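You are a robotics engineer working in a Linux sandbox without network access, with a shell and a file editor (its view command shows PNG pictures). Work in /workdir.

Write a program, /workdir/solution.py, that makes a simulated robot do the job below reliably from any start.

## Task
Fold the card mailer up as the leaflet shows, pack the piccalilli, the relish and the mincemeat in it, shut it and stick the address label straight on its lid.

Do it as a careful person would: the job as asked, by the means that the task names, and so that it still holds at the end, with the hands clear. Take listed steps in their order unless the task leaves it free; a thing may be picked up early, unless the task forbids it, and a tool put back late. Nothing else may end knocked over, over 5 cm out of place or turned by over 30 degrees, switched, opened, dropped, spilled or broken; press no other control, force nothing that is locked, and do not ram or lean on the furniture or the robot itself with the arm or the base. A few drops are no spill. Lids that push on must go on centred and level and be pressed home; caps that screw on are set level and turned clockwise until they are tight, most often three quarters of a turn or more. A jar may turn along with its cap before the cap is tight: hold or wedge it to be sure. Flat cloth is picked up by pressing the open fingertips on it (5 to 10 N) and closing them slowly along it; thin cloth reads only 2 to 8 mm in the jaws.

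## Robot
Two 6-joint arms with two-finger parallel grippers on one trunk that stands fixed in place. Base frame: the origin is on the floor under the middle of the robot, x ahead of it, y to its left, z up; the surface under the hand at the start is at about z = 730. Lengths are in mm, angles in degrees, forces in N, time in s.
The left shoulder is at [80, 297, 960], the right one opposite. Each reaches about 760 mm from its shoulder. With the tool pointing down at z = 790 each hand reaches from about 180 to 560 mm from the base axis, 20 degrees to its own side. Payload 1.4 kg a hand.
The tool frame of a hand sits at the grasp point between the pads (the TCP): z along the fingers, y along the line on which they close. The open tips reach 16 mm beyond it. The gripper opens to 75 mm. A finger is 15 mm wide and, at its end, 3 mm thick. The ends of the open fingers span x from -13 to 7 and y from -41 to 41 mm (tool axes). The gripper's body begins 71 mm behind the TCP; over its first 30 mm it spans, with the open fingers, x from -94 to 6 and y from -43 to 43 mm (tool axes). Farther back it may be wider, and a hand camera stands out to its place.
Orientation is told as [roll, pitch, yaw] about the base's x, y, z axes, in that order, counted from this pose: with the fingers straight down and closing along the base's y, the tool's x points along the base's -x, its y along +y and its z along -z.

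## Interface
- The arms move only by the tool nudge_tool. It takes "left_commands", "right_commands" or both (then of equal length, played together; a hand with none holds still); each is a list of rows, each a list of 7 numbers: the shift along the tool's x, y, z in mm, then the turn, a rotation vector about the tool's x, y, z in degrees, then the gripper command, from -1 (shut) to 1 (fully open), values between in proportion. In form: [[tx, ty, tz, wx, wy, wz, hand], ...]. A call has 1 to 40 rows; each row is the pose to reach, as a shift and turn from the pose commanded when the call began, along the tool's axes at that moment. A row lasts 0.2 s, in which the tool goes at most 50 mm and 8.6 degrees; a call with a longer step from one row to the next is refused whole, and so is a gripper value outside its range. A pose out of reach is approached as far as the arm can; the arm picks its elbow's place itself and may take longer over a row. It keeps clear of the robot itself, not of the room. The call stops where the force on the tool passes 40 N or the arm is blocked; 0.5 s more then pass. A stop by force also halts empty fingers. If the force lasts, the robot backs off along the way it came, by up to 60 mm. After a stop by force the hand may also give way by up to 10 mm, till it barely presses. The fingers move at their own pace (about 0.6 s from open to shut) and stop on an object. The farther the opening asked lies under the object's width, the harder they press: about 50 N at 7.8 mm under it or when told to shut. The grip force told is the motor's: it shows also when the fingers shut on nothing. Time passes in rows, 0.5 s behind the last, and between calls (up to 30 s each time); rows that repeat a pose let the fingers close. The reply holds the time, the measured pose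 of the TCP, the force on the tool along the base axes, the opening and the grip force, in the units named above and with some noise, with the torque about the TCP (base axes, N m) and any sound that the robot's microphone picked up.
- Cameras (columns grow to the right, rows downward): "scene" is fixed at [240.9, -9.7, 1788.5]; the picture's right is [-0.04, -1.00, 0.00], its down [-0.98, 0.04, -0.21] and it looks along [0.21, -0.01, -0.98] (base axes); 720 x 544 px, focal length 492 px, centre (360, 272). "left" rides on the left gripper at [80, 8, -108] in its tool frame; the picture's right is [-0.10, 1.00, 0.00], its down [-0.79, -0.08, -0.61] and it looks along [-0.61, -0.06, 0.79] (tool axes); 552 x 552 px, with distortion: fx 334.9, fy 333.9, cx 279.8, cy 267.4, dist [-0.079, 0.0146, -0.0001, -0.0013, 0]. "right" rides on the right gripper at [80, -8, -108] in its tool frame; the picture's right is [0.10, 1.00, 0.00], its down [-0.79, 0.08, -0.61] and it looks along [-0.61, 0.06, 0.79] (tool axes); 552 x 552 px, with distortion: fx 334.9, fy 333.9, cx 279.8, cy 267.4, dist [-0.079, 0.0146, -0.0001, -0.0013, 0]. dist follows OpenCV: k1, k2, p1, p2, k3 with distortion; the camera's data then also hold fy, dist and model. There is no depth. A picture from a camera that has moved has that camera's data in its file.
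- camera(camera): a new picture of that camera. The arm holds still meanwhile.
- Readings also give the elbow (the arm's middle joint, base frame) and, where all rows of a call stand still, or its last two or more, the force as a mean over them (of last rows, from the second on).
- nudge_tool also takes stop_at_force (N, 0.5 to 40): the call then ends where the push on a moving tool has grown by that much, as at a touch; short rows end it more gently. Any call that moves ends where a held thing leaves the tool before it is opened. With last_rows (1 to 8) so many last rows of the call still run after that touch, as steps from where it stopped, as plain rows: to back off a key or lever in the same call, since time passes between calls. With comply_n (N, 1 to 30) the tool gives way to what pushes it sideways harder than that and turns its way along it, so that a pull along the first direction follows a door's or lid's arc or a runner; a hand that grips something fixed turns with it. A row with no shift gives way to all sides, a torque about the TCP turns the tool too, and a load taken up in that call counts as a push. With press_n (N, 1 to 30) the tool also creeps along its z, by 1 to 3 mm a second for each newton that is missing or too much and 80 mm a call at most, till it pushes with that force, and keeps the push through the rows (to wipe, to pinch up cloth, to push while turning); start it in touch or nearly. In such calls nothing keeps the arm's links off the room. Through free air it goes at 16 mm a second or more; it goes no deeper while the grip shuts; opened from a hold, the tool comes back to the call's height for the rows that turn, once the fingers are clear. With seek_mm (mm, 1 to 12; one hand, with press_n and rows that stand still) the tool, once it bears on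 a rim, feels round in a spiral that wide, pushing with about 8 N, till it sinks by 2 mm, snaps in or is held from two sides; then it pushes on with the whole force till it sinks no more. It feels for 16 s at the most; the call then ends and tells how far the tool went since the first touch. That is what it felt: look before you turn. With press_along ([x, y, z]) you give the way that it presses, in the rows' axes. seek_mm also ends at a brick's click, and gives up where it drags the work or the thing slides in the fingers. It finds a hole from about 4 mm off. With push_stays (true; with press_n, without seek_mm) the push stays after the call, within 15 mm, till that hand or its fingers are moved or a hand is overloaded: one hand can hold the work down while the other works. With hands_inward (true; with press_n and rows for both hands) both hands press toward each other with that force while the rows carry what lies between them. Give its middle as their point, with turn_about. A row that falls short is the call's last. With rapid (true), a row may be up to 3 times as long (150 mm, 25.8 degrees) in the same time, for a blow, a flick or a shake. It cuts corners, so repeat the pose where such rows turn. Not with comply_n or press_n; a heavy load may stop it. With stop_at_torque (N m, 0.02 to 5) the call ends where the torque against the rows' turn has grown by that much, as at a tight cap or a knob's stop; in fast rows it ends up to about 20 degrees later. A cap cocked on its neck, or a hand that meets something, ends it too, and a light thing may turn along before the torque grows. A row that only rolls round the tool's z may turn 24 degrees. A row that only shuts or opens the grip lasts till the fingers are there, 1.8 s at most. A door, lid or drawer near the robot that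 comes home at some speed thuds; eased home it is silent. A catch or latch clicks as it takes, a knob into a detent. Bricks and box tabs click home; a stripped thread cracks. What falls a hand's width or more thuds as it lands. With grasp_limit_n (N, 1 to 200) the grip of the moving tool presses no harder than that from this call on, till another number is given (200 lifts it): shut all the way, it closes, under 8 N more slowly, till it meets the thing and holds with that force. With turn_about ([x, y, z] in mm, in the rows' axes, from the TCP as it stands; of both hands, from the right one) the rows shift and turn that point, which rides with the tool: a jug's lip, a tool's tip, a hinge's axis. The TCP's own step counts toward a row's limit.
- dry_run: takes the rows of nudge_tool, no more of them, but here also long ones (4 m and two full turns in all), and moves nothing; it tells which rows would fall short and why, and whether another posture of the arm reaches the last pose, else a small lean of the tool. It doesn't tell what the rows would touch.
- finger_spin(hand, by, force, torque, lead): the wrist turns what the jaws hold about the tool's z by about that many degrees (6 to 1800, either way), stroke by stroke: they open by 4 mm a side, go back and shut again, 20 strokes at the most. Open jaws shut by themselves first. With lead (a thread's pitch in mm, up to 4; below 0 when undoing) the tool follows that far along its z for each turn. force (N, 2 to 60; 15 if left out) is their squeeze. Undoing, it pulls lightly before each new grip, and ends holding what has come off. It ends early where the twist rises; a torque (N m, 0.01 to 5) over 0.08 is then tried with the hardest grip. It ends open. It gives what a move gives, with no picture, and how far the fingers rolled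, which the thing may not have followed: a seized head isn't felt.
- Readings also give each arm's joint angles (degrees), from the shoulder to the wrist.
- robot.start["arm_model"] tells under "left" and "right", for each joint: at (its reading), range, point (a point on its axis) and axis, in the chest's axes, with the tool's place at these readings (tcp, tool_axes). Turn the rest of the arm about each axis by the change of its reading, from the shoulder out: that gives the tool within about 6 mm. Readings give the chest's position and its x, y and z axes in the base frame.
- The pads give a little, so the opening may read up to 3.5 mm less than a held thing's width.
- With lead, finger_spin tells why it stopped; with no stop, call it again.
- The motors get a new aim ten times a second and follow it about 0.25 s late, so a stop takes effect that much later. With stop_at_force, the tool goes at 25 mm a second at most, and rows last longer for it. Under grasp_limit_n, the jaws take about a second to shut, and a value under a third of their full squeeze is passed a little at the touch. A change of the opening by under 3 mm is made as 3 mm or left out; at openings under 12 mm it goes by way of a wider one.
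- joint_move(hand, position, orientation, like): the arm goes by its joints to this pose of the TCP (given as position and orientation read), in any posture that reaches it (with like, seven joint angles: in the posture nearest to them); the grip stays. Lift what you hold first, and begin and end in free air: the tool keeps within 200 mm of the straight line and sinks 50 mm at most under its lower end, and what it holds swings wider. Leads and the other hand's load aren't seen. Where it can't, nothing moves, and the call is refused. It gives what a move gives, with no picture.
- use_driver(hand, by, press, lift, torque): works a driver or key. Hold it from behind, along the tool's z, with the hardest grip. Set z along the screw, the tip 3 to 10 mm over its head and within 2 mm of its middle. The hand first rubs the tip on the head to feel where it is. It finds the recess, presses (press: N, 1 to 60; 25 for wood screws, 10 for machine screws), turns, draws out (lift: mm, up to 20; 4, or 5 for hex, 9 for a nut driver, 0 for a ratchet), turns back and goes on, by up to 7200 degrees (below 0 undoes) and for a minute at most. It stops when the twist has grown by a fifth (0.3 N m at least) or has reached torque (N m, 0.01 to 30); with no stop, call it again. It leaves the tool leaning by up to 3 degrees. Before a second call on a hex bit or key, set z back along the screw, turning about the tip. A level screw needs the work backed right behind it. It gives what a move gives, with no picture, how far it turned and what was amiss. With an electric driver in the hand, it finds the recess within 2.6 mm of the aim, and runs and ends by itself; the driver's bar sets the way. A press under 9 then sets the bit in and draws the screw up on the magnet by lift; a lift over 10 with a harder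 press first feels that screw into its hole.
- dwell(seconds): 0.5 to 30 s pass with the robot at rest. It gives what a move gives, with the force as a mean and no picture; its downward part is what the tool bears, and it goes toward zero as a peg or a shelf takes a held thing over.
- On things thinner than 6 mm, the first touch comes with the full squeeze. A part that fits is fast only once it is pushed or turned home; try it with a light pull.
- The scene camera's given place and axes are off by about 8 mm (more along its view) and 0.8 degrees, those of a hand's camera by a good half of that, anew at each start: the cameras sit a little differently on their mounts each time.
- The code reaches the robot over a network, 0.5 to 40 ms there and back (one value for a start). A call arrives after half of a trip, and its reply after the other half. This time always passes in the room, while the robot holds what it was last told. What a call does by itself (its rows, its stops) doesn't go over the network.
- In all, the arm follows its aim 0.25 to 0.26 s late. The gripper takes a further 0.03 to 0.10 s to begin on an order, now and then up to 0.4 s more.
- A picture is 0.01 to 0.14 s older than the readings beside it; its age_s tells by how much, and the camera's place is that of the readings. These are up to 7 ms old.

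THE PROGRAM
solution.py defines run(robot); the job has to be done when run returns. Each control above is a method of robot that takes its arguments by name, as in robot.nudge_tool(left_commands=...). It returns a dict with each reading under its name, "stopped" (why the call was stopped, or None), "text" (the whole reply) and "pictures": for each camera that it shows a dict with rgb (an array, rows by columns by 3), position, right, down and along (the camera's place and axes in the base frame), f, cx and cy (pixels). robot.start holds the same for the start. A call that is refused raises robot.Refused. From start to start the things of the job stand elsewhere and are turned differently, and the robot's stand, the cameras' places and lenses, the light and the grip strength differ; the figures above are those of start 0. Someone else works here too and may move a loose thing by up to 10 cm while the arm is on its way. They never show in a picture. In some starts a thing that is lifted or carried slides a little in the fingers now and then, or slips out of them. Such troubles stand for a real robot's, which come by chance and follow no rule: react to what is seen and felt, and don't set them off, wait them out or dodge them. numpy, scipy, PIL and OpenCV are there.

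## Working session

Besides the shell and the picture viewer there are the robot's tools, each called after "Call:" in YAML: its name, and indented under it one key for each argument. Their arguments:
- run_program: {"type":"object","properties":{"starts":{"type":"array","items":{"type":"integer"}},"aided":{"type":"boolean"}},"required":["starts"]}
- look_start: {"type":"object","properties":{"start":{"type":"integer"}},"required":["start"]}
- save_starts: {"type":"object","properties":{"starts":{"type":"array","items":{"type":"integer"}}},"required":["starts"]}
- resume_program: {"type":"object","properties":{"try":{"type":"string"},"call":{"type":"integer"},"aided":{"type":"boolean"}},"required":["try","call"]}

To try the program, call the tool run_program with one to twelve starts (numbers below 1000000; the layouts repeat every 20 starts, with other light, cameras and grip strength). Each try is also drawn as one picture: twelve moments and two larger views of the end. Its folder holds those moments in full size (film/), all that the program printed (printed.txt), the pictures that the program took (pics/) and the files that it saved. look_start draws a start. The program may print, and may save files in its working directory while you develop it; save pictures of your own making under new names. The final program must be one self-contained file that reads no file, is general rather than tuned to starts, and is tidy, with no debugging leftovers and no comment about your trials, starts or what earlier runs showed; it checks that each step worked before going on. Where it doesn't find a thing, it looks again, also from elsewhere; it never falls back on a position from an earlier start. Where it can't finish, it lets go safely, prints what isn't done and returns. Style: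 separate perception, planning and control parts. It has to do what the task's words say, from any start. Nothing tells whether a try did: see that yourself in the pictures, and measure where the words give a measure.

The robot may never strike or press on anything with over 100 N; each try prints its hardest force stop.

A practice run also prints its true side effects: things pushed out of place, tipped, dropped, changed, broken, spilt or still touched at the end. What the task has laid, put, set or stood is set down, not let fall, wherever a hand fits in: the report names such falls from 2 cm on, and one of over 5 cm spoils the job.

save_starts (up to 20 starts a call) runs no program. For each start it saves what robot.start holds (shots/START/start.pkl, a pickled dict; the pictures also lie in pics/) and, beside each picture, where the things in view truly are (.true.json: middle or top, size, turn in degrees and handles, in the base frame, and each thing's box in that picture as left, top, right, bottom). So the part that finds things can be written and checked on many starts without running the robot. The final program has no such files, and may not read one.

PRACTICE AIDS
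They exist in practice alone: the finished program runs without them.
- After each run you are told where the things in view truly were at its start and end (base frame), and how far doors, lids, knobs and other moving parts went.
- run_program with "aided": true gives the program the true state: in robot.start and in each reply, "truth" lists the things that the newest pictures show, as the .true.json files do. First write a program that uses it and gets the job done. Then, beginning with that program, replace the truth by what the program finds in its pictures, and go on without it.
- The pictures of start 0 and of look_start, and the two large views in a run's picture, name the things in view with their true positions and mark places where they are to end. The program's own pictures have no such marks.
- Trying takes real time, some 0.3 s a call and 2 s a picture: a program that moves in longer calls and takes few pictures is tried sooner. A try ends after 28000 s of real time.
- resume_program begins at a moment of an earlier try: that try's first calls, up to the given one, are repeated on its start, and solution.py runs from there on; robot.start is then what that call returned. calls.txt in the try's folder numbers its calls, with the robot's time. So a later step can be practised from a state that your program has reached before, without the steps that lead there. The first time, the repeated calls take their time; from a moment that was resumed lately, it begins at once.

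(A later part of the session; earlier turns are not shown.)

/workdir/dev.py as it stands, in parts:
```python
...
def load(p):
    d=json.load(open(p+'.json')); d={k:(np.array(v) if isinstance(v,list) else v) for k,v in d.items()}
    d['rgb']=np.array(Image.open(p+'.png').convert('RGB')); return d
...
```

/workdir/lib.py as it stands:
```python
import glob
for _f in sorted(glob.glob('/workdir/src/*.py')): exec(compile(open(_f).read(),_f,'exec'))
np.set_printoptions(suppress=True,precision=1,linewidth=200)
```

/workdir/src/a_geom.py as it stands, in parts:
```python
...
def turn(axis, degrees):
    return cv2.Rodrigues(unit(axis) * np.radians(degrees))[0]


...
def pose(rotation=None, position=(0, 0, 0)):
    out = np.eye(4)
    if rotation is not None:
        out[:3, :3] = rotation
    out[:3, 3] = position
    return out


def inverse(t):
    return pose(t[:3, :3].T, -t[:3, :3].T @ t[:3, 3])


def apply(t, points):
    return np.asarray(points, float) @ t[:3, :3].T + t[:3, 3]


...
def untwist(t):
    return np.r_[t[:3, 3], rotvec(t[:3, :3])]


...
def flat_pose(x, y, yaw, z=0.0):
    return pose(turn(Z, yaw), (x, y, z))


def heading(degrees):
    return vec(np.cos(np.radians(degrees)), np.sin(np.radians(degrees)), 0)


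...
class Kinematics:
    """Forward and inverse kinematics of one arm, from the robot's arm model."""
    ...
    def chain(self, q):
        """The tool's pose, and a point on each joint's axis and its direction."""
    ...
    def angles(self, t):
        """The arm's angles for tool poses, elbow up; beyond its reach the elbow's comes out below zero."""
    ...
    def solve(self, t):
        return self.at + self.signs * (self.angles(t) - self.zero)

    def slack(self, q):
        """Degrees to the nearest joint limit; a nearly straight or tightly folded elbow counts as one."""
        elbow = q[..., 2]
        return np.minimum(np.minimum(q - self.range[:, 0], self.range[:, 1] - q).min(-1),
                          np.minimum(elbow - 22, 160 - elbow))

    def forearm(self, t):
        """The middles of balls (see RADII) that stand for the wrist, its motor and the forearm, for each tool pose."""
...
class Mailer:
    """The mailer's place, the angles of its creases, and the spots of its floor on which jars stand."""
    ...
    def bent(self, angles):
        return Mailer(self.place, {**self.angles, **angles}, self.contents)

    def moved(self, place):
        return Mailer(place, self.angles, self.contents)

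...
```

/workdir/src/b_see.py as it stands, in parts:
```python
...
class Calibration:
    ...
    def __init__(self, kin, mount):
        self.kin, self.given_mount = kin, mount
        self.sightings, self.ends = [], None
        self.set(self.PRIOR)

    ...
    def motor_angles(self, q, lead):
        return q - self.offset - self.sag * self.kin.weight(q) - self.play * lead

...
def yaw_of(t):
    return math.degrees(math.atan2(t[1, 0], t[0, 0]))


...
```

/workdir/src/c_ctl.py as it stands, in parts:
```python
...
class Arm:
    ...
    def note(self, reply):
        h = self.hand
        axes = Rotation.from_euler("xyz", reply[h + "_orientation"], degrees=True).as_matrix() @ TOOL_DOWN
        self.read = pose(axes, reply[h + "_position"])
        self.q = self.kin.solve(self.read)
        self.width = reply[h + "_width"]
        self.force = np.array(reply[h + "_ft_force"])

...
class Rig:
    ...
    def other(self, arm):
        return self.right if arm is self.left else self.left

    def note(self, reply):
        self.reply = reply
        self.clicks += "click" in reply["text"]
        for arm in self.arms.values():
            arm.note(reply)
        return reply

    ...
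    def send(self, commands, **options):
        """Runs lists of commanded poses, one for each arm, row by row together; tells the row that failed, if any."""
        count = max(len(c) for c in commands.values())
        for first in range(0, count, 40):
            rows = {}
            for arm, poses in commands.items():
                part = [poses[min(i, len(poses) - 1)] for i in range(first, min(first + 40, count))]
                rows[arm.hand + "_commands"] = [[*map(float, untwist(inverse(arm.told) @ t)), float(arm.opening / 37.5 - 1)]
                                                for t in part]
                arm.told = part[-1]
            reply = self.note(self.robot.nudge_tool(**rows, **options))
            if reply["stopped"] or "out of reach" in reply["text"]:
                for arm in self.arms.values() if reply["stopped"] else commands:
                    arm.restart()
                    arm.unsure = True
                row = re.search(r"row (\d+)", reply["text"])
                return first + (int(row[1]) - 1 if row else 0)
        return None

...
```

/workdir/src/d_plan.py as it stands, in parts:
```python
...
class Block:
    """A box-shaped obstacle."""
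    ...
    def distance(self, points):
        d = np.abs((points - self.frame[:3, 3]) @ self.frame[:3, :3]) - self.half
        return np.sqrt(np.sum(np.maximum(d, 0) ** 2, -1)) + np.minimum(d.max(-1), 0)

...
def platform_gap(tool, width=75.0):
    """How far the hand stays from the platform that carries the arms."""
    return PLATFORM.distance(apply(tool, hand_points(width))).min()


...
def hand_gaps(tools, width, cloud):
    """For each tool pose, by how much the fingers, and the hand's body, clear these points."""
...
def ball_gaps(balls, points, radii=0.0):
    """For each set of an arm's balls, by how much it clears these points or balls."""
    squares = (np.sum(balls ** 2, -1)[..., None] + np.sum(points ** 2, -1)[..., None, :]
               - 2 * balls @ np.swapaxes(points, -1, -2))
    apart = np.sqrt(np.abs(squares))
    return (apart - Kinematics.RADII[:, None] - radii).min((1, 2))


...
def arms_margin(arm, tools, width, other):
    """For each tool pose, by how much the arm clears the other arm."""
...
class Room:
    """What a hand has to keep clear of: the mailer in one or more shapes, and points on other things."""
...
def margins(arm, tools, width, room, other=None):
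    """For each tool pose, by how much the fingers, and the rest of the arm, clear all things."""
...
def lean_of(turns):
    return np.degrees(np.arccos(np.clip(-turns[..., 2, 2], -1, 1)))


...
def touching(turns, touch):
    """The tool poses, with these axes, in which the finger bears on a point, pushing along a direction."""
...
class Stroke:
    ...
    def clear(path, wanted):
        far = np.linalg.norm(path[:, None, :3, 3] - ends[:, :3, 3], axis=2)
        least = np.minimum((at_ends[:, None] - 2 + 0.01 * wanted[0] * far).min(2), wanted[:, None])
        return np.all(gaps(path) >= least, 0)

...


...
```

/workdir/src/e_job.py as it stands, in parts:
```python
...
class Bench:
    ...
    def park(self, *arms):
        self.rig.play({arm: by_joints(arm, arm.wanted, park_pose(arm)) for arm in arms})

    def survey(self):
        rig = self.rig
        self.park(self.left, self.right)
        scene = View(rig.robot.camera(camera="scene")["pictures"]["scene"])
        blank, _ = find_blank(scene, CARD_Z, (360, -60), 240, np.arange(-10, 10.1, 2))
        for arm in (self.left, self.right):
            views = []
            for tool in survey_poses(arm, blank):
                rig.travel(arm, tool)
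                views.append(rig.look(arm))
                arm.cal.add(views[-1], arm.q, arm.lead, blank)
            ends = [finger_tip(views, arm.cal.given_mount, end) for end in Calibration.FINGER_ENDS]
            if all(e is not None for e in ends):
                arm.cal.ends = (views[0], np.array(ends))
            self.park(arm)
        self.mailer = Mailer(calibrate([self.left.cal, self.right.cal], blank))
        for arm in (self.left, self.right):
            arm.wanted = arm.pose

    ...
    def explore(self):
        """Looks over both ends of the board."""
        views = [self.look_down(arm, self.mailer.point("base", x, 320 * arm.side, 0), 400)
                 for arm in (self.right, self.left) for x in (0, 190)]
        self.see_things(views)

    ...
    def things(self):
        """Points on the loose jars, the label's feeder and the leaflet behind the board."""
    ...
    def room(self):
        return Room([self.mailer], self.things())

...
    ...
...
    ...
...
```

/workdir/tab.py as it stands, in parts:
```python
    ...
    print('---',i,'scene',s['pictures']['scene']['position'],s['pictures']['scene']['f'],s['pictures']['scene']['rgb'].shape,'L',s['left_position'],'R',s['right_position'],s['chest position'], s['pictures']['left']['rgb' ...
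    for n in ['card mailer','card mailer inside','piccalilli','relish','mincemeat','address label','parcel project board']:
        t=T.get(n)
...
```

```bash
        arm.trim = np.zeros(6)
        self.rig.drive(arm, [arm.wanted, shifted(arm.wanted, away)], [0 * Z, 0 * Z], rest=0)

    def reach(self, arm, touches, tools, step=12.0):
        """Moves a finger through these touches."""
        arm.tip, arm.opening = fingertip(touches[-1].width, touches[-1].finger, touches[-1].depth), touches[-1].width
        self.rig.drive(arm, tools, [t.push for t in touches], step)

    def sweep(self, arm, touches, tools, step=9.0):
        """Pushes a panel through these touches, as hard as it takes to keep to the way."""
        for touch, tool in zip(touches, tools):
            self.reach(arm, [touch], [tool], step)
            trace(self, arm, " s")
            if np.linalg.norm(arm.miss) > 2:
                arm.insist()

    def set_crease(self, arm, seconds):
        """Holds a fold for a while, so that it springs back less."""
        self.rig.drive(arm, [arm.wanted], [arm.push])
        self.rig.note(self.rig.robot.dwell(seconds=seconds))
        trace(self, arm, "set")

    def back_off(self, arm, tools, step=18.0):
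        arm.trim = np.zeros(6)
        self.rig.drive(arm, tools, np.zeros((len(tools), 3)), step, rest=0)

    def release(self, arm, width, back):
        self.rig.grip(arm, width, rows=1, grasp_limit_n=200)
        self.back_off(arm, [drawn_back(arm.wanted, back)])

    # ------------------------------------------------------------------ moving the mailer

    def slide(self, place):
        """Drags the mailer over the board with the open fingertips."""
        mailer, there = self.mailer, self.mailer.moved(place)
        arm = self.left if mailer.place[1, 3] + place[1, 3] > -60 else self.right
        height, force, drag = (53, 10, 5) if mailer.angles["lid"] > 80 else (0, 6, 2.5)
        touches = [Touch(m.point("base", 0, 0, height), -Z, m, -force * Z, 70.0) for m in (mailer, there)]
        (start, _), _ = self.stroke(arm, touches, LEVEL_TIPS, turning=1).best()
        end = place @ inverse(mailer.place) @ start
        self.make_room(arm, start, end)
        self.hold(arm, start, force, 70.0)
        push = drag * unit(end[:3, 3] - start[:3, 3]) - force * Z
        self.rig.drive(arm, [start, end], [push, push], 8, 2)
        trace(self, arm, "slid")
        for _ in range(2):
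            if np.linalg.norm(arm.miss) > 5:
                arm.insist()
                self.rig.drive(arm, [end], [push])
                trace(self, arm, "slid")
        arm.trim = np.zeros(6)
        self.rig.drive(arm, [arm.pose], [-force * Z])
        self.let_go(arm)
        self.mailer = there
        self.observe()

    def take_wall(self, arm, tool):
        """Grips a wall; the front wall comes upright thereby."""
        mailer = self.mailer
        arm.tip = fingertip(0, 0)
        astride = shifted(tool, mailer.direction("base", -X) * 24 * math.cos(math.radians(mailer.angles["front wall"])))
        self.go(arm, drawn_back(astride, 55), 28 if mailer.contents else 56)
        self.rig.drive(arm, [astride], [0 * Z])
        self.rig.move(arm, tool, width=20, step=4)
        self.rig.grip(arm, 0, grasp_limit_n=32)
        self.mailer = mailer.bent({"front wall": 90})
        trace(self, arm, "took")

    def carry(self, arm, place, force=0.0):
        """Moves the mailer, which this hand holds, to a place."""
        tool = place @ inverse(self.mailer.place) @ arm.wanted
        self.make_room(arm, tool)
        self.rig.drive(arm, [tool], [-force * Z], step=8, swing=2)
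        self.mailer = self.mailer.moved(place)
        trace(self, arm, "carry")

    def bring(self, holder, there, strokes, walls, force):
        """Takes the mailer by a wall to where these strokes are to be made; returns the poses for them."""
        hold, paths = self.plan_hold(strokes, by_walls(there, holder.hand, walls, force))
        self.take_wall(holder, self.mailer.place @ inverse(there.place) @ hold)
        self.carry(holder, there.place)
        return paths

    def put_down(self, arm):
        self.rig.move(arm, arm.wanted)
        self.release(arm, 28, 55)


class Job(Bench):
    """The steps of the job. Each ends with a look at what it has done."""

    # ------------------------------------------------------------------ folding the tray

    def raise_front_edge(self):
        """Pinches the flat front wall between its edge and the floor, and rolls the hand to lift the edge."""
        rig, arm, place = self.rig, self.right, self.mailer.place

        def tool(roll, x, z):
            axes = turn(Y, roll) @ tool_axes(90)
            return place @ pose(axes, vec(x, -35, z) - axes @ arm.tip)

        arm.tip = fingertip(75, -1)
        self.make_room(arm, tool(26, -37, 0))
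        self.go(arm, tool(-2.5, -33, 25), 75)
        rig.move(arm, tool(-2.5, -33, 7), step=8)
        rig.settle(arm)
        rig.drive(arm, [tool(-2.5, -33, 0), tool(-3, -33, 0)], [0 * Z, -14 * Z], step=3)
        arm.tip = fingertip(67, -1)
        rig.move(arm, tool(-3, -35, 0), width=67, push=-26 * Z)
        arm.tip = fingertip(65, -1)
        rig.move(arm, tool(-3, -37, 0), width=52, push=-26 * Z, grasp_limit_n=17, rest=5)
        trace(self, arm, "pinched")
        arm.tip = fingertip(arm.width, -1)
        rig.drive(arm, [tool(26, -37, 0)], [-26 * Z], swing=2)
        trace(self, arm, "rolled")
        rig.move(arm, tool(26, -35, 0), width=75, push=-14 * Z, grasp_limit_n=200)
        self.let_go(arm)
        self.observe({"front wall": 10})

    def raise_lid(self):
        """One hand presses the raised front edge down, which tips the lid up; the other goes under the lid."""
        arm, holder, mailer = self.right, self.left, self.mailer
        low, high = (tipped(mailer, angle).bent({"front wall": angle}) for angle in (5, mailer.angles["front wall"]))
        touches = [lid_touch(low, -1, 10, 0, (28, 3)), lid_touch(low, -1, 12, 0, (0, 3))]
        touches += back_wall_stroke(mailer, -1, (15, 30, 48, 66, 88))
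        hold, (tools,) = self.plan_hold([self.stroke(arm, touches, turning=30)],
                                        pressing(mailer, "base", (-15, 5, 25), (0, 25, 50), 24))
        press, _ = holding_poses(holder, pressing(high, "front wall", (-90,), (30,), 8), Room([high], self.things()), 1)[0]
        self.go(arm, shifted(tools[0], 12 * Z), 60)
        self.hold(holder, press, 8)
        self.reach(arm, touches[:2], tools[:2], 8)
        trace(self, arm, "under")
        self.let_go(holder)
        self.mailer = tipped(mailer, 5)
        self.hold(holder, hold, 24)
        self.mailer = mailer
        self.reach(arm, touches[2:], tools[2:])
        trace(self, arm, "raised")
        self.back_off(arm, tools[-2:2:-1] + [drawn_back(tools[3], 50)])
        self.let_go(holder)
        self.observe({"back wall": 45})

    def fold_front_wall(self):
        arm, holder, mailer = self.right, self.left, self.mailer
        touches = front_wall_stroke(mailer, -42, 1, 141)
        turns = gripping(mailer.direction("base", X), -Z, range(-32, 33, 8), (-5, -9))
        hold, (tools,) = self.plan_hold([self.stroke(arm, touches, turns, upright=0.008, turning=10)],
                                        pressing(mailer, "base", (12, 20), (25, 40, 55), 28))
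        self.go(arm, shifted(tools[0], 25 * Z), 70)
        self.hold(holder, hold, 28)
        self.reach(arm, touches[:1], tools[:1], 8)
        self.reach(arm, touches[1:2], tools[1:2], 6)
        self.reach(arm, touches[2:6], tools[2:6], 6)
        self.sweep(arm, touches[6:], tools[6:], 6)
        self.set_crease(arm, 10)
        self.back_off(arm, tools[-2:5:-1] + [shifted(tools[6], 40 * Z)])
        self.let_go(holder)
        self.observe({"front wall": 80})

    def fold_back_wall(self):
        arm, holder, mailer = self.right, self.left, self.mailer
        lifting = back_wall_stroke(mailer, -1, np.linspace(mailer.angles["back wall"] - 14, 125, 7))
        pushing = lid_push(mailer.bent({"back wall": 64}), (120, -62), 147)
        hold, (first, second) = self.plan_hold([self.stroke(arm, touches, turning=30) for touches in (lifting, pushing)],
                                               pressing(mailer, "left outer wall", (-20, 0), (160, 180), 28))
        self.go(arm, drawn_back(first[0], 50), 60)
        self.hold(holder, hold, 28)
        self.reach(arm, lifting[:4], first[:4])
        self.sweep(arm, lifting[4:], first[4:], 12)
        self.set_crease(arm, 4)
        self.back_off(arm, first[-2:1:-1] + [drawn_back(first[2], 55)])
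        trace(self, arm, "off")
        self.mailer = pushing[0].mailer
        self.go(arm, drawn_back(second[0], 40), 0)
        self.reach(arm, pushing[:1], second[:1])
        self.sweep(arm, pushing[1:-1], second[1:-1])
        arm.trim = np.zeros(6)
        self.reach(arm, [pushing[-1]._replace(push=8 * unit(pushing[-1].into - Z))], second[-1:])
        self.set_crease(arm, 14)
        self.back_off(arm, second[-2::-1] + [drawn_back(second[0], 40)])
        self.let_go(holder)
        self.observe({"back wall": 84})

    def fold_ears(self, side):
        arm = self.rig.arms[side]
        holder, mailer = self.rig.other(arm), self.mailer
        ends = open_ears(mailer, side)
        strokes = [ear_stroke(mailer, side, end, 150) for end in ends]
        holds = pressing(mailer, "base", (-20, 0, 20), holder.side * vec(0, 25, 50), 16)
        hold, paths = self.plan_hold([self.stroke(arm, touches) for touches in strokes], holds)
        self.hold(holder, hold, 16)
        for end, touches, tools in zip(ends, strokes, paths):
            self.go(arm, drawn_back(tools[0], 50), 44)
            self.reach(arm, touches[:1], tools[:1])
            self.reach(arm, touches[1:-2], tools[1:-2], 9)
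            self.sweep(arm, touches[-2:], tools[-2:])
            self.set_crease(arm, 3)
            self.back_off(arm, tools[-2:-4:-1] + [drawn_back(tools[-3], 50)])
            trace(self, arm, "off")
            self.mailer = self.mailer.bent({f"{side} {end} ear": 85})
        self.let_go(holder)
        self.observe({f"{side} {end} ear": 85 for end in ends})

    def side_strokes(self, side, mailer):
        arm = self.rig.arms[side]
        turns = gripping(mailer.direction("base", Y), -Z, range(-40, 41, 5), range(-56, 57, 4))
        steps = ROLL_SIDE[5:] if roll_of(mailer, side) > 50 else ROLL_SIDE
        return [self.stroke(arm, side_touches(mailer, side, -22, steps), turns, turning=22),
                self.stroke(arm, [wall_top_touch(mailer, side)])]

    def roll_side_wall(self, side, strokes, paths):
        """While the other hand holds the mailer, takes a side flap up, rolls it over the ears and presses it home."""
        arm = self.rig.arms[side]
        rig, holder, mailer = self.rig, self.rig.other(arm), self.mailer
        (rolling, (top,)), (tools, (press,)) = (stroke.touches for stroke in strokes), paths
        if mailer.angles[side + " outer wall"] < 22:
            self.carry(holder, heeled(mailer, side, 8.5).place)
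        self.go(arm, drawn_back(tools[0], 55), rolling[0].width)
        self.reach(arm, rolling[:2], tools[:2])
        self.carry(holder, mailer.place, 4)
        self.observe({side + " outer wall": max(mailer.angles[side + " outer wall"], 32)}, (arm, holder))
        shift = self.mailer.place @ inverse(mailer.place)
        for touch, tool in zip(rolling[2:-1], tools[2:-1]):
            self.reach(arm, [touch], [shift @ tool], 8)
            trace(self, arm, " roll")
        pinch, clicks, arm.tip = shift @ tools[-1], rig.clicks, fingertip(0, 0)
        for _ in range(4):
            if rig.clicks == clicks:
                rig.move(arm, pinch, width=0, rest=5, grasp_limit_n=200)
                trace(self, arm, "squeeze")
                rig.grip(arm, rolling[-1].width)
                rig.drive(arm, [shifted(pinch, 20 * Z), pinch] * 2, [3 * Z, -4 * Z] * 2, 5, rest=2)
                trace(self, arm, "rub")
        off = apply(inverse(self.mailer.place), arm.at)[1] - arm.side * 87.3
        shift = shifted(shift, self.mailer.direction("base", off * Y))
        self.release(arm, 30, 65)
        trace(self, arm, "released")
        self.mailer = rolled(self.mailer, side, 90, 180)
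        self.go(arm, shifted(shift @ press, 12 * Z), top.width)
        rig.settle(arm)
        self.reach(arm, [top._replace(push=-2 * Z), top], [shift @ press] * 2, 6)
        trace(self, arm, "pressed")
        self.let_go(arm)

    def fold_first_side(self):
        arm, holder, mailer = self.right, self.left, self.mailer.bent({"front wall": 90})
        righting = lid_push(mailer.bent({"back wall": min(mailer.angles["back wall"], 84)}), (135, -55), 90)
        strokes = [self.stroke(arm, righting)] + self.side_strokes("right", mailer.bent({"back wall": 84}))
        tools, *paths = self.bring(holder, mailer, strokes, ["front"], 6)
        self.go(arm, drawn_back(tools[0], 40), 0)
        self.reach(arm, righting[:1], tools[:1])
        self.sweep(arm, righting[1:], tools[1:])
        self.back_off(arm, [tools[0], drawn_back(tools[0], 40)])
        self.mailer = self.mailer.bent({"back wall": 84})
        self.roll_side_wall("right", strokes[1:], paths)
        self.put_down(holder)
        self.observe(side_angles("right", 90, 180))

    def lean_lid_back(self):
        arm, holder, touches = self.right, self.left, lid_back(self.mailer, -60)
        hold, (tools,) = self.plan_hold([self.stroke(arm, touches)], pressing(self.mailer, "base", (-22, -8), (20, 45), 12))
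        self.hold(holder, hold, 12)
        self.go(arm, drawn_back(tools[0], 30), 0)
        self.sweep(arm, touches, tools)
        self.set_crease(arm, 2)
        self.back_off(arm, tools[-2:0:-1])
        self.let_go(holder)
        self.observe({"lid": -28})

    def fold_second_side(self):
        holder, place = self.right, self.mailer.place
        jars = [apply(inverse(place), jar[:3, 3]) for jar in self.jars.values()]
        nearest = min([y for x, y, _ in jars if abs(x + 20) < 130 and y > 0], default=999)
        there = self.mailer.moved(packing_place(self.board, min(place[1, 3] - np.clip(320 - nearest, 0, 120), 0)))
        strokes = self.side_strokes("left", there)
        self.roll_side_wall("left", strokes, self.bring(holder, there, strokes, ["side"], 6))
        self.idle.add(self.left)
        self.go(self.left, watch_pose(self.left, self.mailer.moved(packing_place(self.board))), 75)
        self.carry(holder, packing_place(self.board))
        self.put_down(holder)
        self.observe(side_angles("left", 90, 180))

    # ------------------------------------------------------------------ the jars

    def places(self):
        """Where the blank lies, and will lie while it is folded."""
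        shapes = (self.mailer.bent(angles) for angles in ({}, {"back wall": 45}, {"front wall": 90, "back wall": 90}))
        return [self.mailer.place] + [work_place(self.board, shape) for shape in shapes]

    def nearer_arm(self, thing):
        return self.left if thing[1, 3] > -80 else self.right

    def jar_moves(self, arm, name, goal):
        """The poses in which to take a jar and to set it down at a goal, and their cost."""
        jar = self.jars.pop(name)
        room = self.room()
        self.jars[name] = jar
        (picks, first), (places, second) = jar_grasps(arm, jar, 64, room), jar_grasps(arm, goal, 56, room)
        best = (first + second).argmin()
        trace_plan(arm, first[best] + second[best], [picks[best], places[best]])
        return picks[best], places[best], first[best] + second[best]

    def take_jar(self, arm, name, pick):
        rig, planned = self.rig, self.jars[name]
        arm.tip = 0 * Z
        self.go(arm, drawn_back(pick, 65), 64)
        rig.settle(arm, 2)
        self.see_jar([rig.look(arm)], name)
        off = self.jars[name][:3, 3] - planned[:3, 3]
        if np.linalg.norm(off) > 14:
            raise Trouble(f"the {name} has been moved")
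        pick = shifted(pick, off)
        rig.creep(arm, [drawn_back(pick, 40), drawn_back(pick, 18), pick])
        rig.grip(arm, 0, grasp_limit_n=30)
        trace(self, arm, "gripped")
        held = (self.jars[name][:3, 3] + 27 * Z - arm.at) @ pick[:3, :3] * (1, 0, 1)
        rig.move(arm, shifted(pick, 16 * Z), step=8)
        if arm.width < 30:
            raise Trouble(f"the {name} is not in the hand")
        del self.jars[name]
        return held

    def set_jar_down(self, arm, place):
        self.rig.drive(arm, [place], [-3 * Z], 8, rest=3)
        trace(self, arm, "set")
        self.rig.grip(arm, 52, grasp_limit_n=200)
        self.back_off(arm, [shifted(place, 40 * Z), drawn_back(shifted(place, 40 * Z), 30)])

    def move_aside(self, name):
        arm = self.nearer_arm(self.jars[name])
        goal = free_spot(arm, self.jars[name], self.board, self.places(), self.things())
        pick, place, cost = self.jar_moves(arm, name, goal)
        if not np.isfinite(cost):
            raise Trouble(f"the {name} is out of reach")
        place = place @ pose(None, -self.take_jar(arm, name, pick))
        self.go(arm, shifted(place, 16 * Z), 42, 33)
        self.set_jar_down(arm, place)
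        self.jars[name] = goal
        self.idle.add(arm)
        self.see_jar([self.rig.look(arm)], name)

    def pack(self, name):
        rig, arm, mailer = self.rig, self.nearer_arm(self.jars[name]), self.mailer
        goal = mailer.place @ pose(None, (*JAR_SLOTS[name], 0))
        pick, place, cost = self.jar_moves(arm, name, goal)
        if cost > 60 or not well_on(self.board, self.jars[name]):
            return self.move_aside(name)
        self.make_room(arm, place, shifted(place, 68 * Z))
        place = place @ pose(None, -self.take_jar(arm, name, pick))
        beside = shifted(place, mailer.direction("base", Y) * (arm.side * 140 - JAR_SLOTS[name][1]))
        if abs(apply(inverse(mailer.place), arm.at)[1]) > 200:
            self.go(arm, shifted(beside, 24 * Z), 42, 33)
            rig.move(arm, shifted(beside, 66 * Z), shifted(place, 66 * Z))
        else:
            self.go(arm, shifted(place, 66 * Z), 42, 33)
        rig.settle(arm)
        rig.creep(arm, [shifted(place, height * Z) for height in (56, 45, 28, 12)])
        self.set_jar_down(arm, place)
        self.jars[name] = goal
        self.see_jar([rig.look(arm)], name)
        spot = apply(inverse(mailer.place), self.jars[name][:3, 3])
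        trace(self, arm, f"packed {spot}")
        if clear_of_flaps(spot) and spot[0] < 35 and spot[2] < 12:
            del self.jars[name]
            self.mailer = mailer.filled({**mailer.contents, name: spot[:2]})
        self.observe()

    # ------------------------------------------------------------------ shutting

    def twist(self, arm, tools):
        """Grips a flap, folds it through these poses, and lets it go half way back."""
        rig = self.rig
        arm.tip = fingertip(0, 0)
        self.go(arm, drawn_back(tools[0], 45), 48)
        rig.move(arm, tools[0], step=12)
        rig.settle(arm, 2)
        rig.grip(arm, 0)
        trace(self, arm, "gripped")
        rig.drive(arm, tools[1:], np.zeros((len(tools) - 1, 3)), rest=4)
        trace(self, arm, "twisted")
        self.back_off(arm, tools[-2:1:-1])
        self.release(arm, 30, 45)
        trace(self, arm, "off")

    def fold_wing(self, side):
        arm, name = self.rig.arms[side], side + " lid wing"
        holder = self.rig.other(arm)
        there = self.mailer.moved(packing_place(self.board, -20 * arm.side))
        strokes = [self.stroke(arm, *wing_plough(there, side), upright=0, turning=6)]
        if there.angles[name] < 40:
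            shapes = [there.bent({name: angle}) for angle in np.linspace(max(there.angles[name], 16), 114, 6)]
            strokes.append(Twist(arm, name, there, shapes, self.things()))
        paths = self.bring(holder, there, strokes, ["front", "side"], 14)
        self.carry(holder, there.place, 14)
        self.observe(still=[holder])
        tools, *twisting = [[self.mailer.frames["lid"] @ inverse(there.frames["lid"]) @ tool for tool in path] for path in paths]
        if twisting:
            self.twist(arm, *twisting)
            self.mailer = self.mailer.bent({name: 58})
        self.go(arm, drawn_back(tools[0], 15), 36)
        self.sweep(arm, strokes[0].touches, tools)
        self.rig.move(arm, shifted(tools[-1], self.mailer.direction("lid", -4 * Z)), width=22, rest=4)
        self.set_crease(arm, 3)
        self.release(arm, 40, 85)
        trace(self, arm, "off")
        self.put_down(holder)
        self.observe({name: 90})

    def fold_tuck(self):
        arm, holder, mailer = self.right, self.left, self.mailer
        shapes = [mailer.bent({"lid": lid, "tuck flap": tuck})
                  for lid, tuck in np.linspace((mailer.angles["lid"], max(mailer.angles["tuck flap"], 16)), (-42, 108), 6)]
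        hold, (tools,) = self.plan_hold([Twist(arm, "tuck flap", mailer, shapes, self.things())], by_rim(mailer, "left", 14))
        self.hold(holder, hold, 14)
        self.twist(arm, tools)
        self.let_go(holder)
        self.observe({"tuck flap": 57})

    def shut(self):
        arm, holder, mailer = self.right, self.left, self.mailer
        stroke = self.stroke(arm, *shutting_stroke(mailer, -20, 1), turning=22)
        hold, (tools,) = self.plan_hold([stroke], by_rim(mailer, "left", 16))
        touches, last = stroke.touches, -len(SHUTTING)
        self.go(arm, shifted(tools[0], 30 * Z), 36)
        self.hold(holder, hold, 16)
        self.reach(arm, touches[:1], tools[:1])
        self.rig.settle(arm, 2)
        self.sweep(arm, touches[1:last], tools[1:last])
        for touch, tool in zip(touches[last:], tools[last:]):
            self.reach(arm, [touch], [tool], 6)
            trace(self, arm, " down")
        self.rig.drive(arm, tools[-1:], [-14 * Z], rest=4)
        self.set_crease(arm, 5)
        self.let_go(arm)
        self.let_go(holder)
        self.observe({"lid": 90, "tuck flap": 90})

    # ------------------------------------------------------------------ the label

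    def take_label(self):
        rig, arm = self.rig, self.right
        self.see_label([self.look_down(arm, self.label[:3, 3], 230)])
        grasp, back = shifted(self.label @ LABEL_GRASP, 4 * Z), self.label[:3, :3] @ -heading(LABEL_HEADING)
        arm.tip = fingertip(0, 0)
        self.go(arm, shifted(grasp, 45 * back), 26)
        rig.settle(arm)
        rig.creep(arm, [shifted(grasp, far * back) for far in (30, 14, 0)])
        trace(self, arm, "at")
        rig.grip(arm, 0)
        rig.move(arm, shifted(grasp, vec(-5, 0, 45)), step=5)
        trace(self, arm, "got")

    def stick_label(self):
        """One hand lays the label on the lid; the other holds it there while the first draws out from under it."""
        rig, arm, helper, mailer = self.rig, self.right, self.left, self.mailer
        laid = mailer.place @ shifted(LABEL_GRASP, LABEL_SPOT)
        axes = mailer.place[:3, :3] @ tool_axes(-70, 25, -70)
        presses = [pose(axes, apply(mailer.place, LABEL_SPOT + (x, y, 2)) - axes @ fingertip(0, 0))
                   for x, y in ((18, 25), (0, 0), (-18, -28), (18, -28), (-18, 28))]
        self.take_label()
        self.go(arm, shifted(laid, 50 * Z), 0, 40)
        rig.settle(arm)
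        self.see_held_label([rig.look(helper)])
        rig.move(arm, shifted(laid, 5 * Z), step=4)
        rig.grip(arm, 8)
        self.hold(helper, presses[0], 8)
        rig.move(arm, shifted(arm.wanted, mailer.direction("base", 6 * Z - 40 * heading(30))), step=3)
        self.back_off(arm, [shifted(arm.wanted, mailer.direction("base", 40 * Z - 60 * Y))])
        for tool in presses[1:]:
            rig.drive(helper, [helper.wanted, shifted(helper.wanted, 10 * Z), shifted(tool, 10 * Z), tool, tool],
                      [0 * Z] * 4 + [-10 * Z], rest=3)
        self.let_go(helper)
        self.label = mailer.place @ pose(None, LABEL_SPOT)
        self.observe()

    # ------------------------------------------------------------------ the order of the steps

    def steps(self):
        """What is still to be done, in its order: the name and the action of each step."""
        mailer, angle = self.mailer, self.mailer.angles
        locked = {side: is_locked(mailer, side) for side in SIDES}
        loose, shut = not any(locked.values()), angle["lid"] > 84
        place = work_place(self.board, mailer)
        steps = [(f"move the {name} aside", loose and in_the_way(jar[:3, 3], self.places()), self.move_aside, name)
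                 for name, jar in self.jars.items()]
        steps += [("slide the blank", angle["back wall"] < 62 and astray(mailer.place, place), self.slide, place),
                  ("raise the front edge", angle["front wall"] < 6, self.raise_front_edge),
                  ("raise the lid", angle["back wall"] < 25, self.raise_lid),
                  ("fold the front wall", angle["front wall"] < 62, self.fold_front_wall),
                  ("fold the back wall", angle["back wall"] < 62, self.fold_back_wall)]
        steps += [(f"fold the {side} ears", not locked[side] and open_ears(mailer, side), self.fold_ears, side)
                  for side in ("right", "left")]
        steps += [("fold the right wall", not locked["right"], self.fold_first_side),
                  ("lean the lid back", angle["lid"] > -15 and self.jars, self.lean_lid_back),
                  ("fold the left wall", not locked["left"], self.fold_second_side)]
        steps += [(f"pack the {name}", name not in mailer.contents, self.pack, name) for name in JARS]
        steps += [(f"fold the {side} wing", not shut and angle[side + " lid wing"] < 80, self.fold_wing, side) for side in SIDES]
        steps += [("fold the tuck flap", not shut and angle["tuck flap"] < 40, self.fold_tuck),
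                  ("shut the lid", not shut, self.shut)]
        if np.linalg.norm(apply(inverse(mailer.place), self.label[:3, 3])[:2]) > 100:
            steps += [("slide the mailer", astray(mailer.place, LABELLING_PLACE), self.slide, LABELLING_PLACE),
                      ("stick the label on", True, self.stick_label)]
        return [(name, partial(*action)) for name, needed, *action in steps if needed]

    def retreat(self):
        """Lets go of the card and takes both hands off it."""
        for arm in {self.left, self.right} - self.idle:
            try:
                self.back_off(arm, [arm.wanted])
                self.release(arm, min(arm.width + 14, 75), 45)
            except Trouble:
                arm.restart()

    def work(self):
        tries = Counter()
        while self.steps():
            name, action = self.steps()[0]
            tries[name] += 1
            if tries[name] > 5:
                return
            trace_step(self, name)
            try:
                action()
            except Trouble as trouble:
                print(f"Could not {name}: {trouble}.")
                self.retreat()
                self.observe()
E
python - <<'E'
p='/workdir/src/d_plan.py'; s=open(p).read()
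s=s.replace('''def rolled(mailer, side, outer, roll):
    return mailer.bent({side + " outer wall": outer, side + " wall top": roll / 2, side + " inner wall": roll / 2})
''','''def open_ears(mailer, side):
    return [end for end in ("front", "back") if mailer.angles[f"{side} {end} ear"] < 60]


def side_angles(side, outer, roll):
    return {side + " outer wall": outer, side + " wall top": roll / 2, side + " inner wall": roll / 2}


def rolled(mailer, side, outer, roll):
    return mailer.bent(side_angles(side, outer, roll))


def roll_of(mailer, side):
    return mailer.angles[side + " wall top"] + mailer.angles[side + " inner wall"]


def is_locked(mailer, side):
    return mailer.angles[side + " outer wall"] > 80 and roll_of(mailer, side) > 165
''')
s=s.replace('''def free_spot(''','''def well_on(board, jar):
    return np.all(np.abs(apply(inverse(board.frame), jar[:3, 3])[:2]) < board.half[:2] - 22)


def free_spot(''')
open(p,'w').write(s)
p='/workdir/src/a_geom.py'; s=open(p).read()
s=s.replace("from collections import namedtuple\nfrom functools import lru_cache","from collections import Counter, namedtuple\nfrom functools import lru_cache, partial")
open(p,'w').write(s)
E
```

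```text
/dev/vda        252G  3.0G   79G   4% /
```

```bash
cd /workdir && sed -i 's/loose and in_the_way/flat and in_the_way/; s/loose, shut = not any(locked.values()), angle\["lid"\] > 84/flat, shut = angle["back wall"] < 25, angle["lid"] > 84/; s/("raise the lid", angle\["back wall"\] < 25,/("raise the lid", flat,/' src/e_job.py && cp x.py /tmp/x_old.py && cat > x.py <<'E'
# helpers for experiments only
import sys; sys.path.insert(0,'/workdir')
import lib
from lib import *
import pickle, json, builtins, os, time, glob, traceback
QUIET=set(); HALT=set(); REAL=set()
def truth(r):
    return {t['name'].replace('card mailer ','').replace('card mailer','M'):t for t in r.get('truth',[])}
KEYS=['time','_position','_orientation','_ft_force','_moment','_width','_grip_force','_joint','_elbow','chest','joints allow','mean force','stops so far']
def extra(r): return ' | '.join(l for l in r['text'].split('\n') if not any(k in l.split(':')[0] for k in KEYS))
def log(*a):
    if os.getcwd()=='/workdir': return builtins.print(*a,flush=True)
    with open('log.txt','a') as f: builtins.print(*a,file=f)
def I(v): return ','.join(str(int(round(x))) for x in v)
class Tap:
    """counts calls so that a saved state can be resumed"""
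    def __init__(s,robot,n=0): s._r=robot; s.n=n; s.start=robot.start; s.Refused=robot.Refused; s.seen=truth(robot.start); s.fresh={}
    def __getattr__(s,k):
        f=getattr(s._r,k)
        def g(**kw):
            r=f(**kw); s.n+=1; s.seen.update(truth(r)); s.fresh={**s.fresh,**truth(r)} if k=='camera' else truth(r)
            if r.get('stopped') or (k=='nudge_tool' and extra(r)): log('   call',s.n,k,extra(r)[:230])
            return r
        return g
class Fake:
    def __init__(s,n): s.n=n; s.t=0; s.fresh={}
    def camera(s,camera): return {}
    def dwell(s,seconds): s.t+=seconds; s.n+=1
def fake_send(self,commands,**o):
    rows=max(len(c) for c in commands.values()); self.robot.t+=rows*.2+.5; self.robot.n+=1
    for a,c in commands.items():
        g=min(platform_gap(t,a.opening) for t in c)
        if g<3: log('   PLATFORM gap',a.hand,round(g))
        b=self.other(a); g=arms_margin(a,np.array(c),a.opening,Stance(b,b.told[None],b.opening)).min()
        if g<-10: log('   ARMS',a.hand,round(g),self.robot.n)
        a.told=c[-1]; a.q=a.cal.motor_angles(a.cal.solve(a.wanted),a.lead); a.width=40 if o.get('grasp_limit_n')==30 or (a.opening==0 and a.width==40) else a.opening
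    self.reply={**self.reply,'time':round(self.robot.t,1),'truth':[],'stopped':None}
def go_fake(): Rig.send=fake_send; Rig.note=lambda s,r: r; Rig.look=lambda s,a: None
def isfake(job): return isinstance(job.rig.robot,Fake)
def save(job,name):
    if isfake(job): return
    r=job.rig.robot; job.rig.robot=None; job.seen=r.seen; rep=job.rig.reply; job.rig.reply={k:v for k,v in rep.items() if k!='pictures'}
    for a in job.rig.arms.values():
        if a.cal.ends: a.cal.ends[0].rgb=a.cal.ends[0].image=None
    pickle.dump((job,r.n),open(f'at{r.n}.pkl','wb')); job.rig.robot=r; job.rig.reply=rep
def restore(robot,run,call):
    job,n=pickle.load(open(glob.glob(f'/workdir/runs/{run:03d}_*')[0]+f'/at{call}.pkl','rb'))
    if robot is None: job.rig.robot=Fake(n); job.rig.robot.seen=job.seen; go_fake()
    else: job.rig.robot=Tap(robot,n); job.rig.note(robot.start); job.rig.robot.seen={**job.seen,**job.rig.robot.seen}
    return job
def layout(s):
    seen={}
    for f in glob.glob(f'/workdir/shots/{s}/pics/*.true.json'):
        d=json.load(open(f)); seen.update(truth({'truth':d if isinstance(d,list) else d.get('things',d)}))
    return seen
def fake_job(s):
    r=Fake(0); r.start=pickle.load(open(f'/workdir/shots/{s}/start.pkl','rb')); r.seen=layout(s); go_fake()
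    job=Job(r); job.mailer=Mailer(true_place(r.seen)); job.D=np.eye(4); job.park(job.left,job.right); job.explore()
    return job
ab=lambda n:{'lid':'lid','left inner wall':'lin','right inner wall':'rin'}.get(n) or ''.join(w[0] for w in n.split())
def state(T):
    m=T.get('M')
    return (f"M{I(m['centre'])} y{m['yaw']:.0f} t{m['tilt']:.0f} " if m else '')+' '.join(f"{ab(n)}={t['now']:.0f}" for n,t in sorted(T.items()) if 'now' in t and abs(t['now'])>1.4)
def at(R,p,pt=(0,0,16)): return pose(R,np.asarray(p,float)-R@np.asarray(pt,float))
def felt(a):
    tool,points,axes=a.kin.chain(a.links)
    J=np.cross(axes,apply(tool,a.tip)-points)/1000
    lag=a.lag; eff=a.STIFFNESS*(lag-a.FRICTION*a.way); s=a.STIFFNESS*a.FRICTION
    return np.linalg.lstsq(J/s[:,None],eff/s,rcond=None)[0]
_last={}
def changes(job):
    out=[]
    for t in state(job.rig.robot.fresh).split():
        k=t.split('=')[0] if '=' in t else t[0]
        if _last.get(k)!=t: out.append(t)
        _last[k]=t
    return ' '.join(out)
def trace(job,a,s=''):
    if isfake(job) or s.strip() in QUIET: return
    log(' ',s,f't={job.rig.reply["time"]:.0f}',a.hand[0],I(apply(inverse(job.mailer.place),a.at)),'m',I(a.miss),'F',I(felt(a)),f'w{a.width:.0f}',changes(job))
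def describe(t):
    z=t[:3,2]; lean=float(lean_of(t[:3,:3])); tw=math.degrees(math.atan2(z[1],z[0]))
    R=turn(np.cross(heading(tw),Z),lean).T@t[:3,:3]@TOOL_DOWN if lean>.1 else t[:3,:3]@TOOL_DOWN
    return f"{yaw_of(R):.0f}/{lean:.0f}/{tw if lean>.1 else 0:.0f}"
def trace_plan(arm,cost,*paths):
    log('   plan',arm.hand[0],f'{cost:.0f}',*([] if 'plan' in QUIET else ['|'+describe(p[0])+(' '+describe(p[-1]) if len(p)>1 else '') for p in paths]))
class Halt(Exception): pass
T0=time.time()
def trace_step(job,name):
    save(job,name); log('STEP',name,f'#{job.rig.robot.n} t={job.rig.reply["time"]:.0f} real={time.time()-T0:.0f} cpu={time.process_time():.0f}')
    job.count=getattr(job,'count',Counter()); job.count[name]+=1
    if name in HALT or (name,job.count[name]) in HALT or ('*',job.count[name]) in HALT: raise Halt
lib.trace,lib.trace_plan,lib.trace_step=trace,trace_plan,trace_step
lib.print=lambda *a: (log('PRINT',*a),os.getcwd()=='/workdir' or builtins.print(*a))
# ---------------------------------------------------------------- truth stand-ins
def true_place(T):
    m=T['M']; ax=[math.degrees(math.atan2(*(np.array(T[n]['axis'][1::-1])*s)))-90 for n,s in(('front wall',1),('back wall',-1)) if n in T and 'axis' in T[n]]
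    return flat_pose(*m['centre'][:2],np.mean(ax) if ax else m['yaw']+90,CARD_Z)
def true_jar(job,n):
    t=job.rig.robot.seen[n]; return pose(None,apply(job.D,vec(*t['centre'])-19*Z))
def true_label(job):
    t=job.rig.robot.seen['address label']; return job.D@flat_pose(*t['centre'][:2],t['yaw']+90,t['centre'][2])
def keep(job,kind,views,**more):
    if isfake(job): return
    r=job.rig.robot; vs=[{**{k:v for k,v in w.__dict__.items() if k in('f','centre','dist','given','pose','hand','width')},'png':cv2.imencode('.png',w.rgb,[cv2.IMWRITE_PNG_COMPRESSION,1])[1]} for w in views]
    pickle.dump(dict(views=vs,mailer=job.mailer,fresh=r.fresh,seen=dict(r.seen),D=getattr(job,'D',None),jars=dict(job.jars),label=job.label,board=job.board,hands={h:(a.pose,a.width) for h,a in job.rig.arms.items()},**more),open(f'{kind}{r.n:04d}.pkl','wb'))
def _things(job,views):
    t=job.rig.robot.seen['parcel project board']
    job.board=Block(job.D@flat_pose(*t['centre'][:2],t['yaw']+90,BOARD_Z),(-197.5,197.5),(-430,430),(-9,0))
    job.jars={n:true_jar(job,n) for n in JARS if n not in job.mailer.contents}; _label(job,views)
def _label(job,views):
    job.label=true_label(job); job.feeder=Block(job.label,(-8,113),(-60,58),(-75,0))
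def _jar(job,views,name):
    if not isfake(job): job.jars[name]=true_jar(job,name)
def _mailer(job,views,before):
    if isfake(job):
        if is_locked(job.mailer,'right'): job.mailer=job.mailer.bent({'front wall':90,'back wall':90})
        return
    T=job.rig.robot.fresh
    job.mailer=job.mailer.moved(job.D@true_place(T) if 'M' in T else job.mailer.place).bent({n:t['now'] for n,t in T.items() if n in PANELS and 'now' in t})
def _wrap(kind,standin,after=None):
    real=getattr(Job,'see_'+kind,None)
    def f(job,views,*a):
        keep(job,kind,views,args=a)
        out=(real if real and kind in REAL and not isfake(job) else standin)(job,views,*a)
        if after and not isfake(job): after(job,*a)
        return out
    setattr(Job,'see_'+kind,f)
def _after_mailer(job,*a):
    T=job.rig.robot.fresh; m=job.mailer; err=''
    if 'mailer' in REAL:
        if 'M' in T: e=untwist(inverse(job.D@true_place(T))@m.place); err='err '+I(e[[0,1,5]])
        err+=' '+' '.join(f"{ab(n)}~{m.angles[n]:.0f}" for n in PANELS if (abs(T[n].get('now',0)-m.angles[n])>3 if n in T else not T and abs(m.angles[n])>2))
        if not T: err=I([*m.place[:2,3],yaw_of(m.place)])+err
    log(' SEE',state(T),err)
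def _after_jar(job,n,*a):
    t=job.rig.robot.seen.get(n)
    log(' JAR',n,I(job.jars[n][:3,3]) if n in job.jars else None,*(('true',I(true_jar(job,n)[:3,3]),'tilt',t['tilt']) if t else ()))
def _after_label(job,*a):
    t=job.rig.robot.seen.get('address label'); log(' LABEL',I([*job.label[:3,3],yaw_of(job.label)]),*(('true',I(true_label(job)[:3,3]),t['yaw'],t['tilt']) if t else ()))
_wrap('things',_things); _wrap('label',_label,_after_label); _wrap('jar',_jar,_after_jar); _wrap('mailer',_mailer,_after_mailer); _wrap('held_label',lambda *a:None,_after_label)
def start(robot):
    job=Job(Tap(robot)); job.survey(); T=job.rig.robot.seen
    if T: job.D=job.mailer.place@inverse(true_place(T)); log('frame',I(apply(job.D,job.mailer.place[:3,3])-job.mailer.place[:3,3]),f'{yaw_of(job.D):.1f}')
    log('sightings',[len(a.cal.sightings) for a in job.rig.arms.values()],[a.cal.ends is not None for a in job.rig.arms.values()])
    job.explore(); return job
def finish(job):
    try: job.work()
    except Halt: log('HALT')
    except Exception: log('CRASH',traceback.format_exc()[-700:])
    T=job.rig.robot.seen; save(job,'end')
    log('END',f'#{job.rig.robot.n} t={job.rig.reply["time"]:.0f} real={time.time()-T0:.0f}',[n for n,_ in job.steps()][:1],*([] if isfake(job) or not T else [state(T),[(I(T[n]['centre']),T[n]['yaw'],T[n]['tilt']) for n in JARS+('address label',)]]))
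def why(job,a,t,turns=None,n=6):
    turns=ANY_WAY if turns is None else turns
    c=t.liking(turns) if t.liking else np.zeros(len(turns)); ok=np.isfinite(c); tools=touching(turns,t)[ok]
    q=a.cal.solve(tools); sl=a.kin.slack(q); room=Room([t.mailer],job.things()); cloud=room.cloud; f,r=margins(a,tools,t.width,room)
    print(t.point,'liked',ok.sum(),'reach',(sl>4).sum(),'room',((sl>4)&(r>-8)).sum())
    for i in np.argsort(-np.minimum(2*(sl-4),r+8))[:n]:
        T=tools[i:i+1]; b=a.kin.forearm(T)
        print('  ',describe(tools[i]),'slack',round(sl[i]),q[i].round(0),'fing',round(f[i]),'rest',round(r[i]),'plat',round(platform_gap(tools[i],t.width)),'platball',round((PLATFORM.distance(b)-Kinematics.RADII).min()),'body',hand_gaps(T,t.width,cloud)[1].round(0),'ball',ball_gaps(b,cloud).round(0))
E
cat > lay.py <<'E'
import x
from x import *
out=[]
lib.trace_plan=lambda arm,cost,*p: out.append(f'{cost:.0f}')
lib.trace_step=lambda job,name: out.append(''.join(w[0] for w in name.split() if w!='the')+':')
x.log=lib.print=lambda *a: out.append('['+' '.join(map(str,a)).strip()[-70:]+']')
for s in map(int,sys.argv[1:]):
    out.clear(); t0=time.time(); job=fake_job(s)
    try: job.work()
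    except Exception: out.append(traceback.format_exc()[-600:])
    print('L',s,' '.join(out).replace(': ',':'),f'sim {job.rig.robot.t:.0f} calls {job.rig.robot.n} cpu {time.time()-t0:.0f}',flush=True)
E
export OMP_NUM_THREADS=1 OPENBLAS_NUM_THREADS=1; (python lay.py 2 > /tmp/a.txt 2>&1 &  python lay.py 1 > /tmp/b.txt 2>&1; wait; cat /tmp/a.txt /tmp/b.txt)
```

```text
Traceback (most recent call last):
  File "/workdir/lay.py", line 8, in <module>
    out.clear(); t0=time.time(); job=fake_job(s)
                                     ~~~~~~~~^^^
  File "/workdir/x.py", line 58, in fake_job
    job=Job(r); job.mailer=Mailer(true_place(r.seen)); job.D=np.eye(4); job.park(job.left,job.right); job.explore()
                                                                                                      ~~~~~~~~~~~^^
  File "/workdir/src/e_job.py", line 49, in explore
    self.see_things(views)
    ~~~~~~~~~~~~~~~^^^^^^^
  File "/workdir/x.py", line 125, in f
    out=(real if real and kind in REAL and not isfake(job) else standin)(job,views,*a)
  File "/workdir/x.py", line 108, in _things
    t=job.rig.robot.seen['parcel project board']
      ~~~~~~~~~~~~~~~~~~^^^^^^^^^^^^^^^^^^^^^^^^
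KeyError: 'parcel project board'
L 1 mpa:1 mra:1 sb:rfe:[PLATFORM gap right 2] [PLATFORM gap right 2] [PLATFORM gap right 2] rl:39 sb:ffw:16 fbw:194 [he back wall:the right hand finds no free way to [ 464. -154.  822.].] fre:33 fle:38 frw:268 llb:14 flw:20 pp:3 pr:2 pm:2 flw:6 frw:28 ftf:9 sl:26 sm:slo:[ not stick the label on:the right hand cannot reach [341. -55. 853.].] slo:[ not stick the label on:the right hand cannot reach [341. -55. 853.].] slo:[ not stick the label on:the right hand cannot reach [341. -55. 853.].] slo:[ not stick the label on:the right hand cannot reach [341. -55. 853.].] slo:[ not stick the label on:the right hand cannot reach [341. -55. 853.].] sim 1183 calls 500 cpu 38
```

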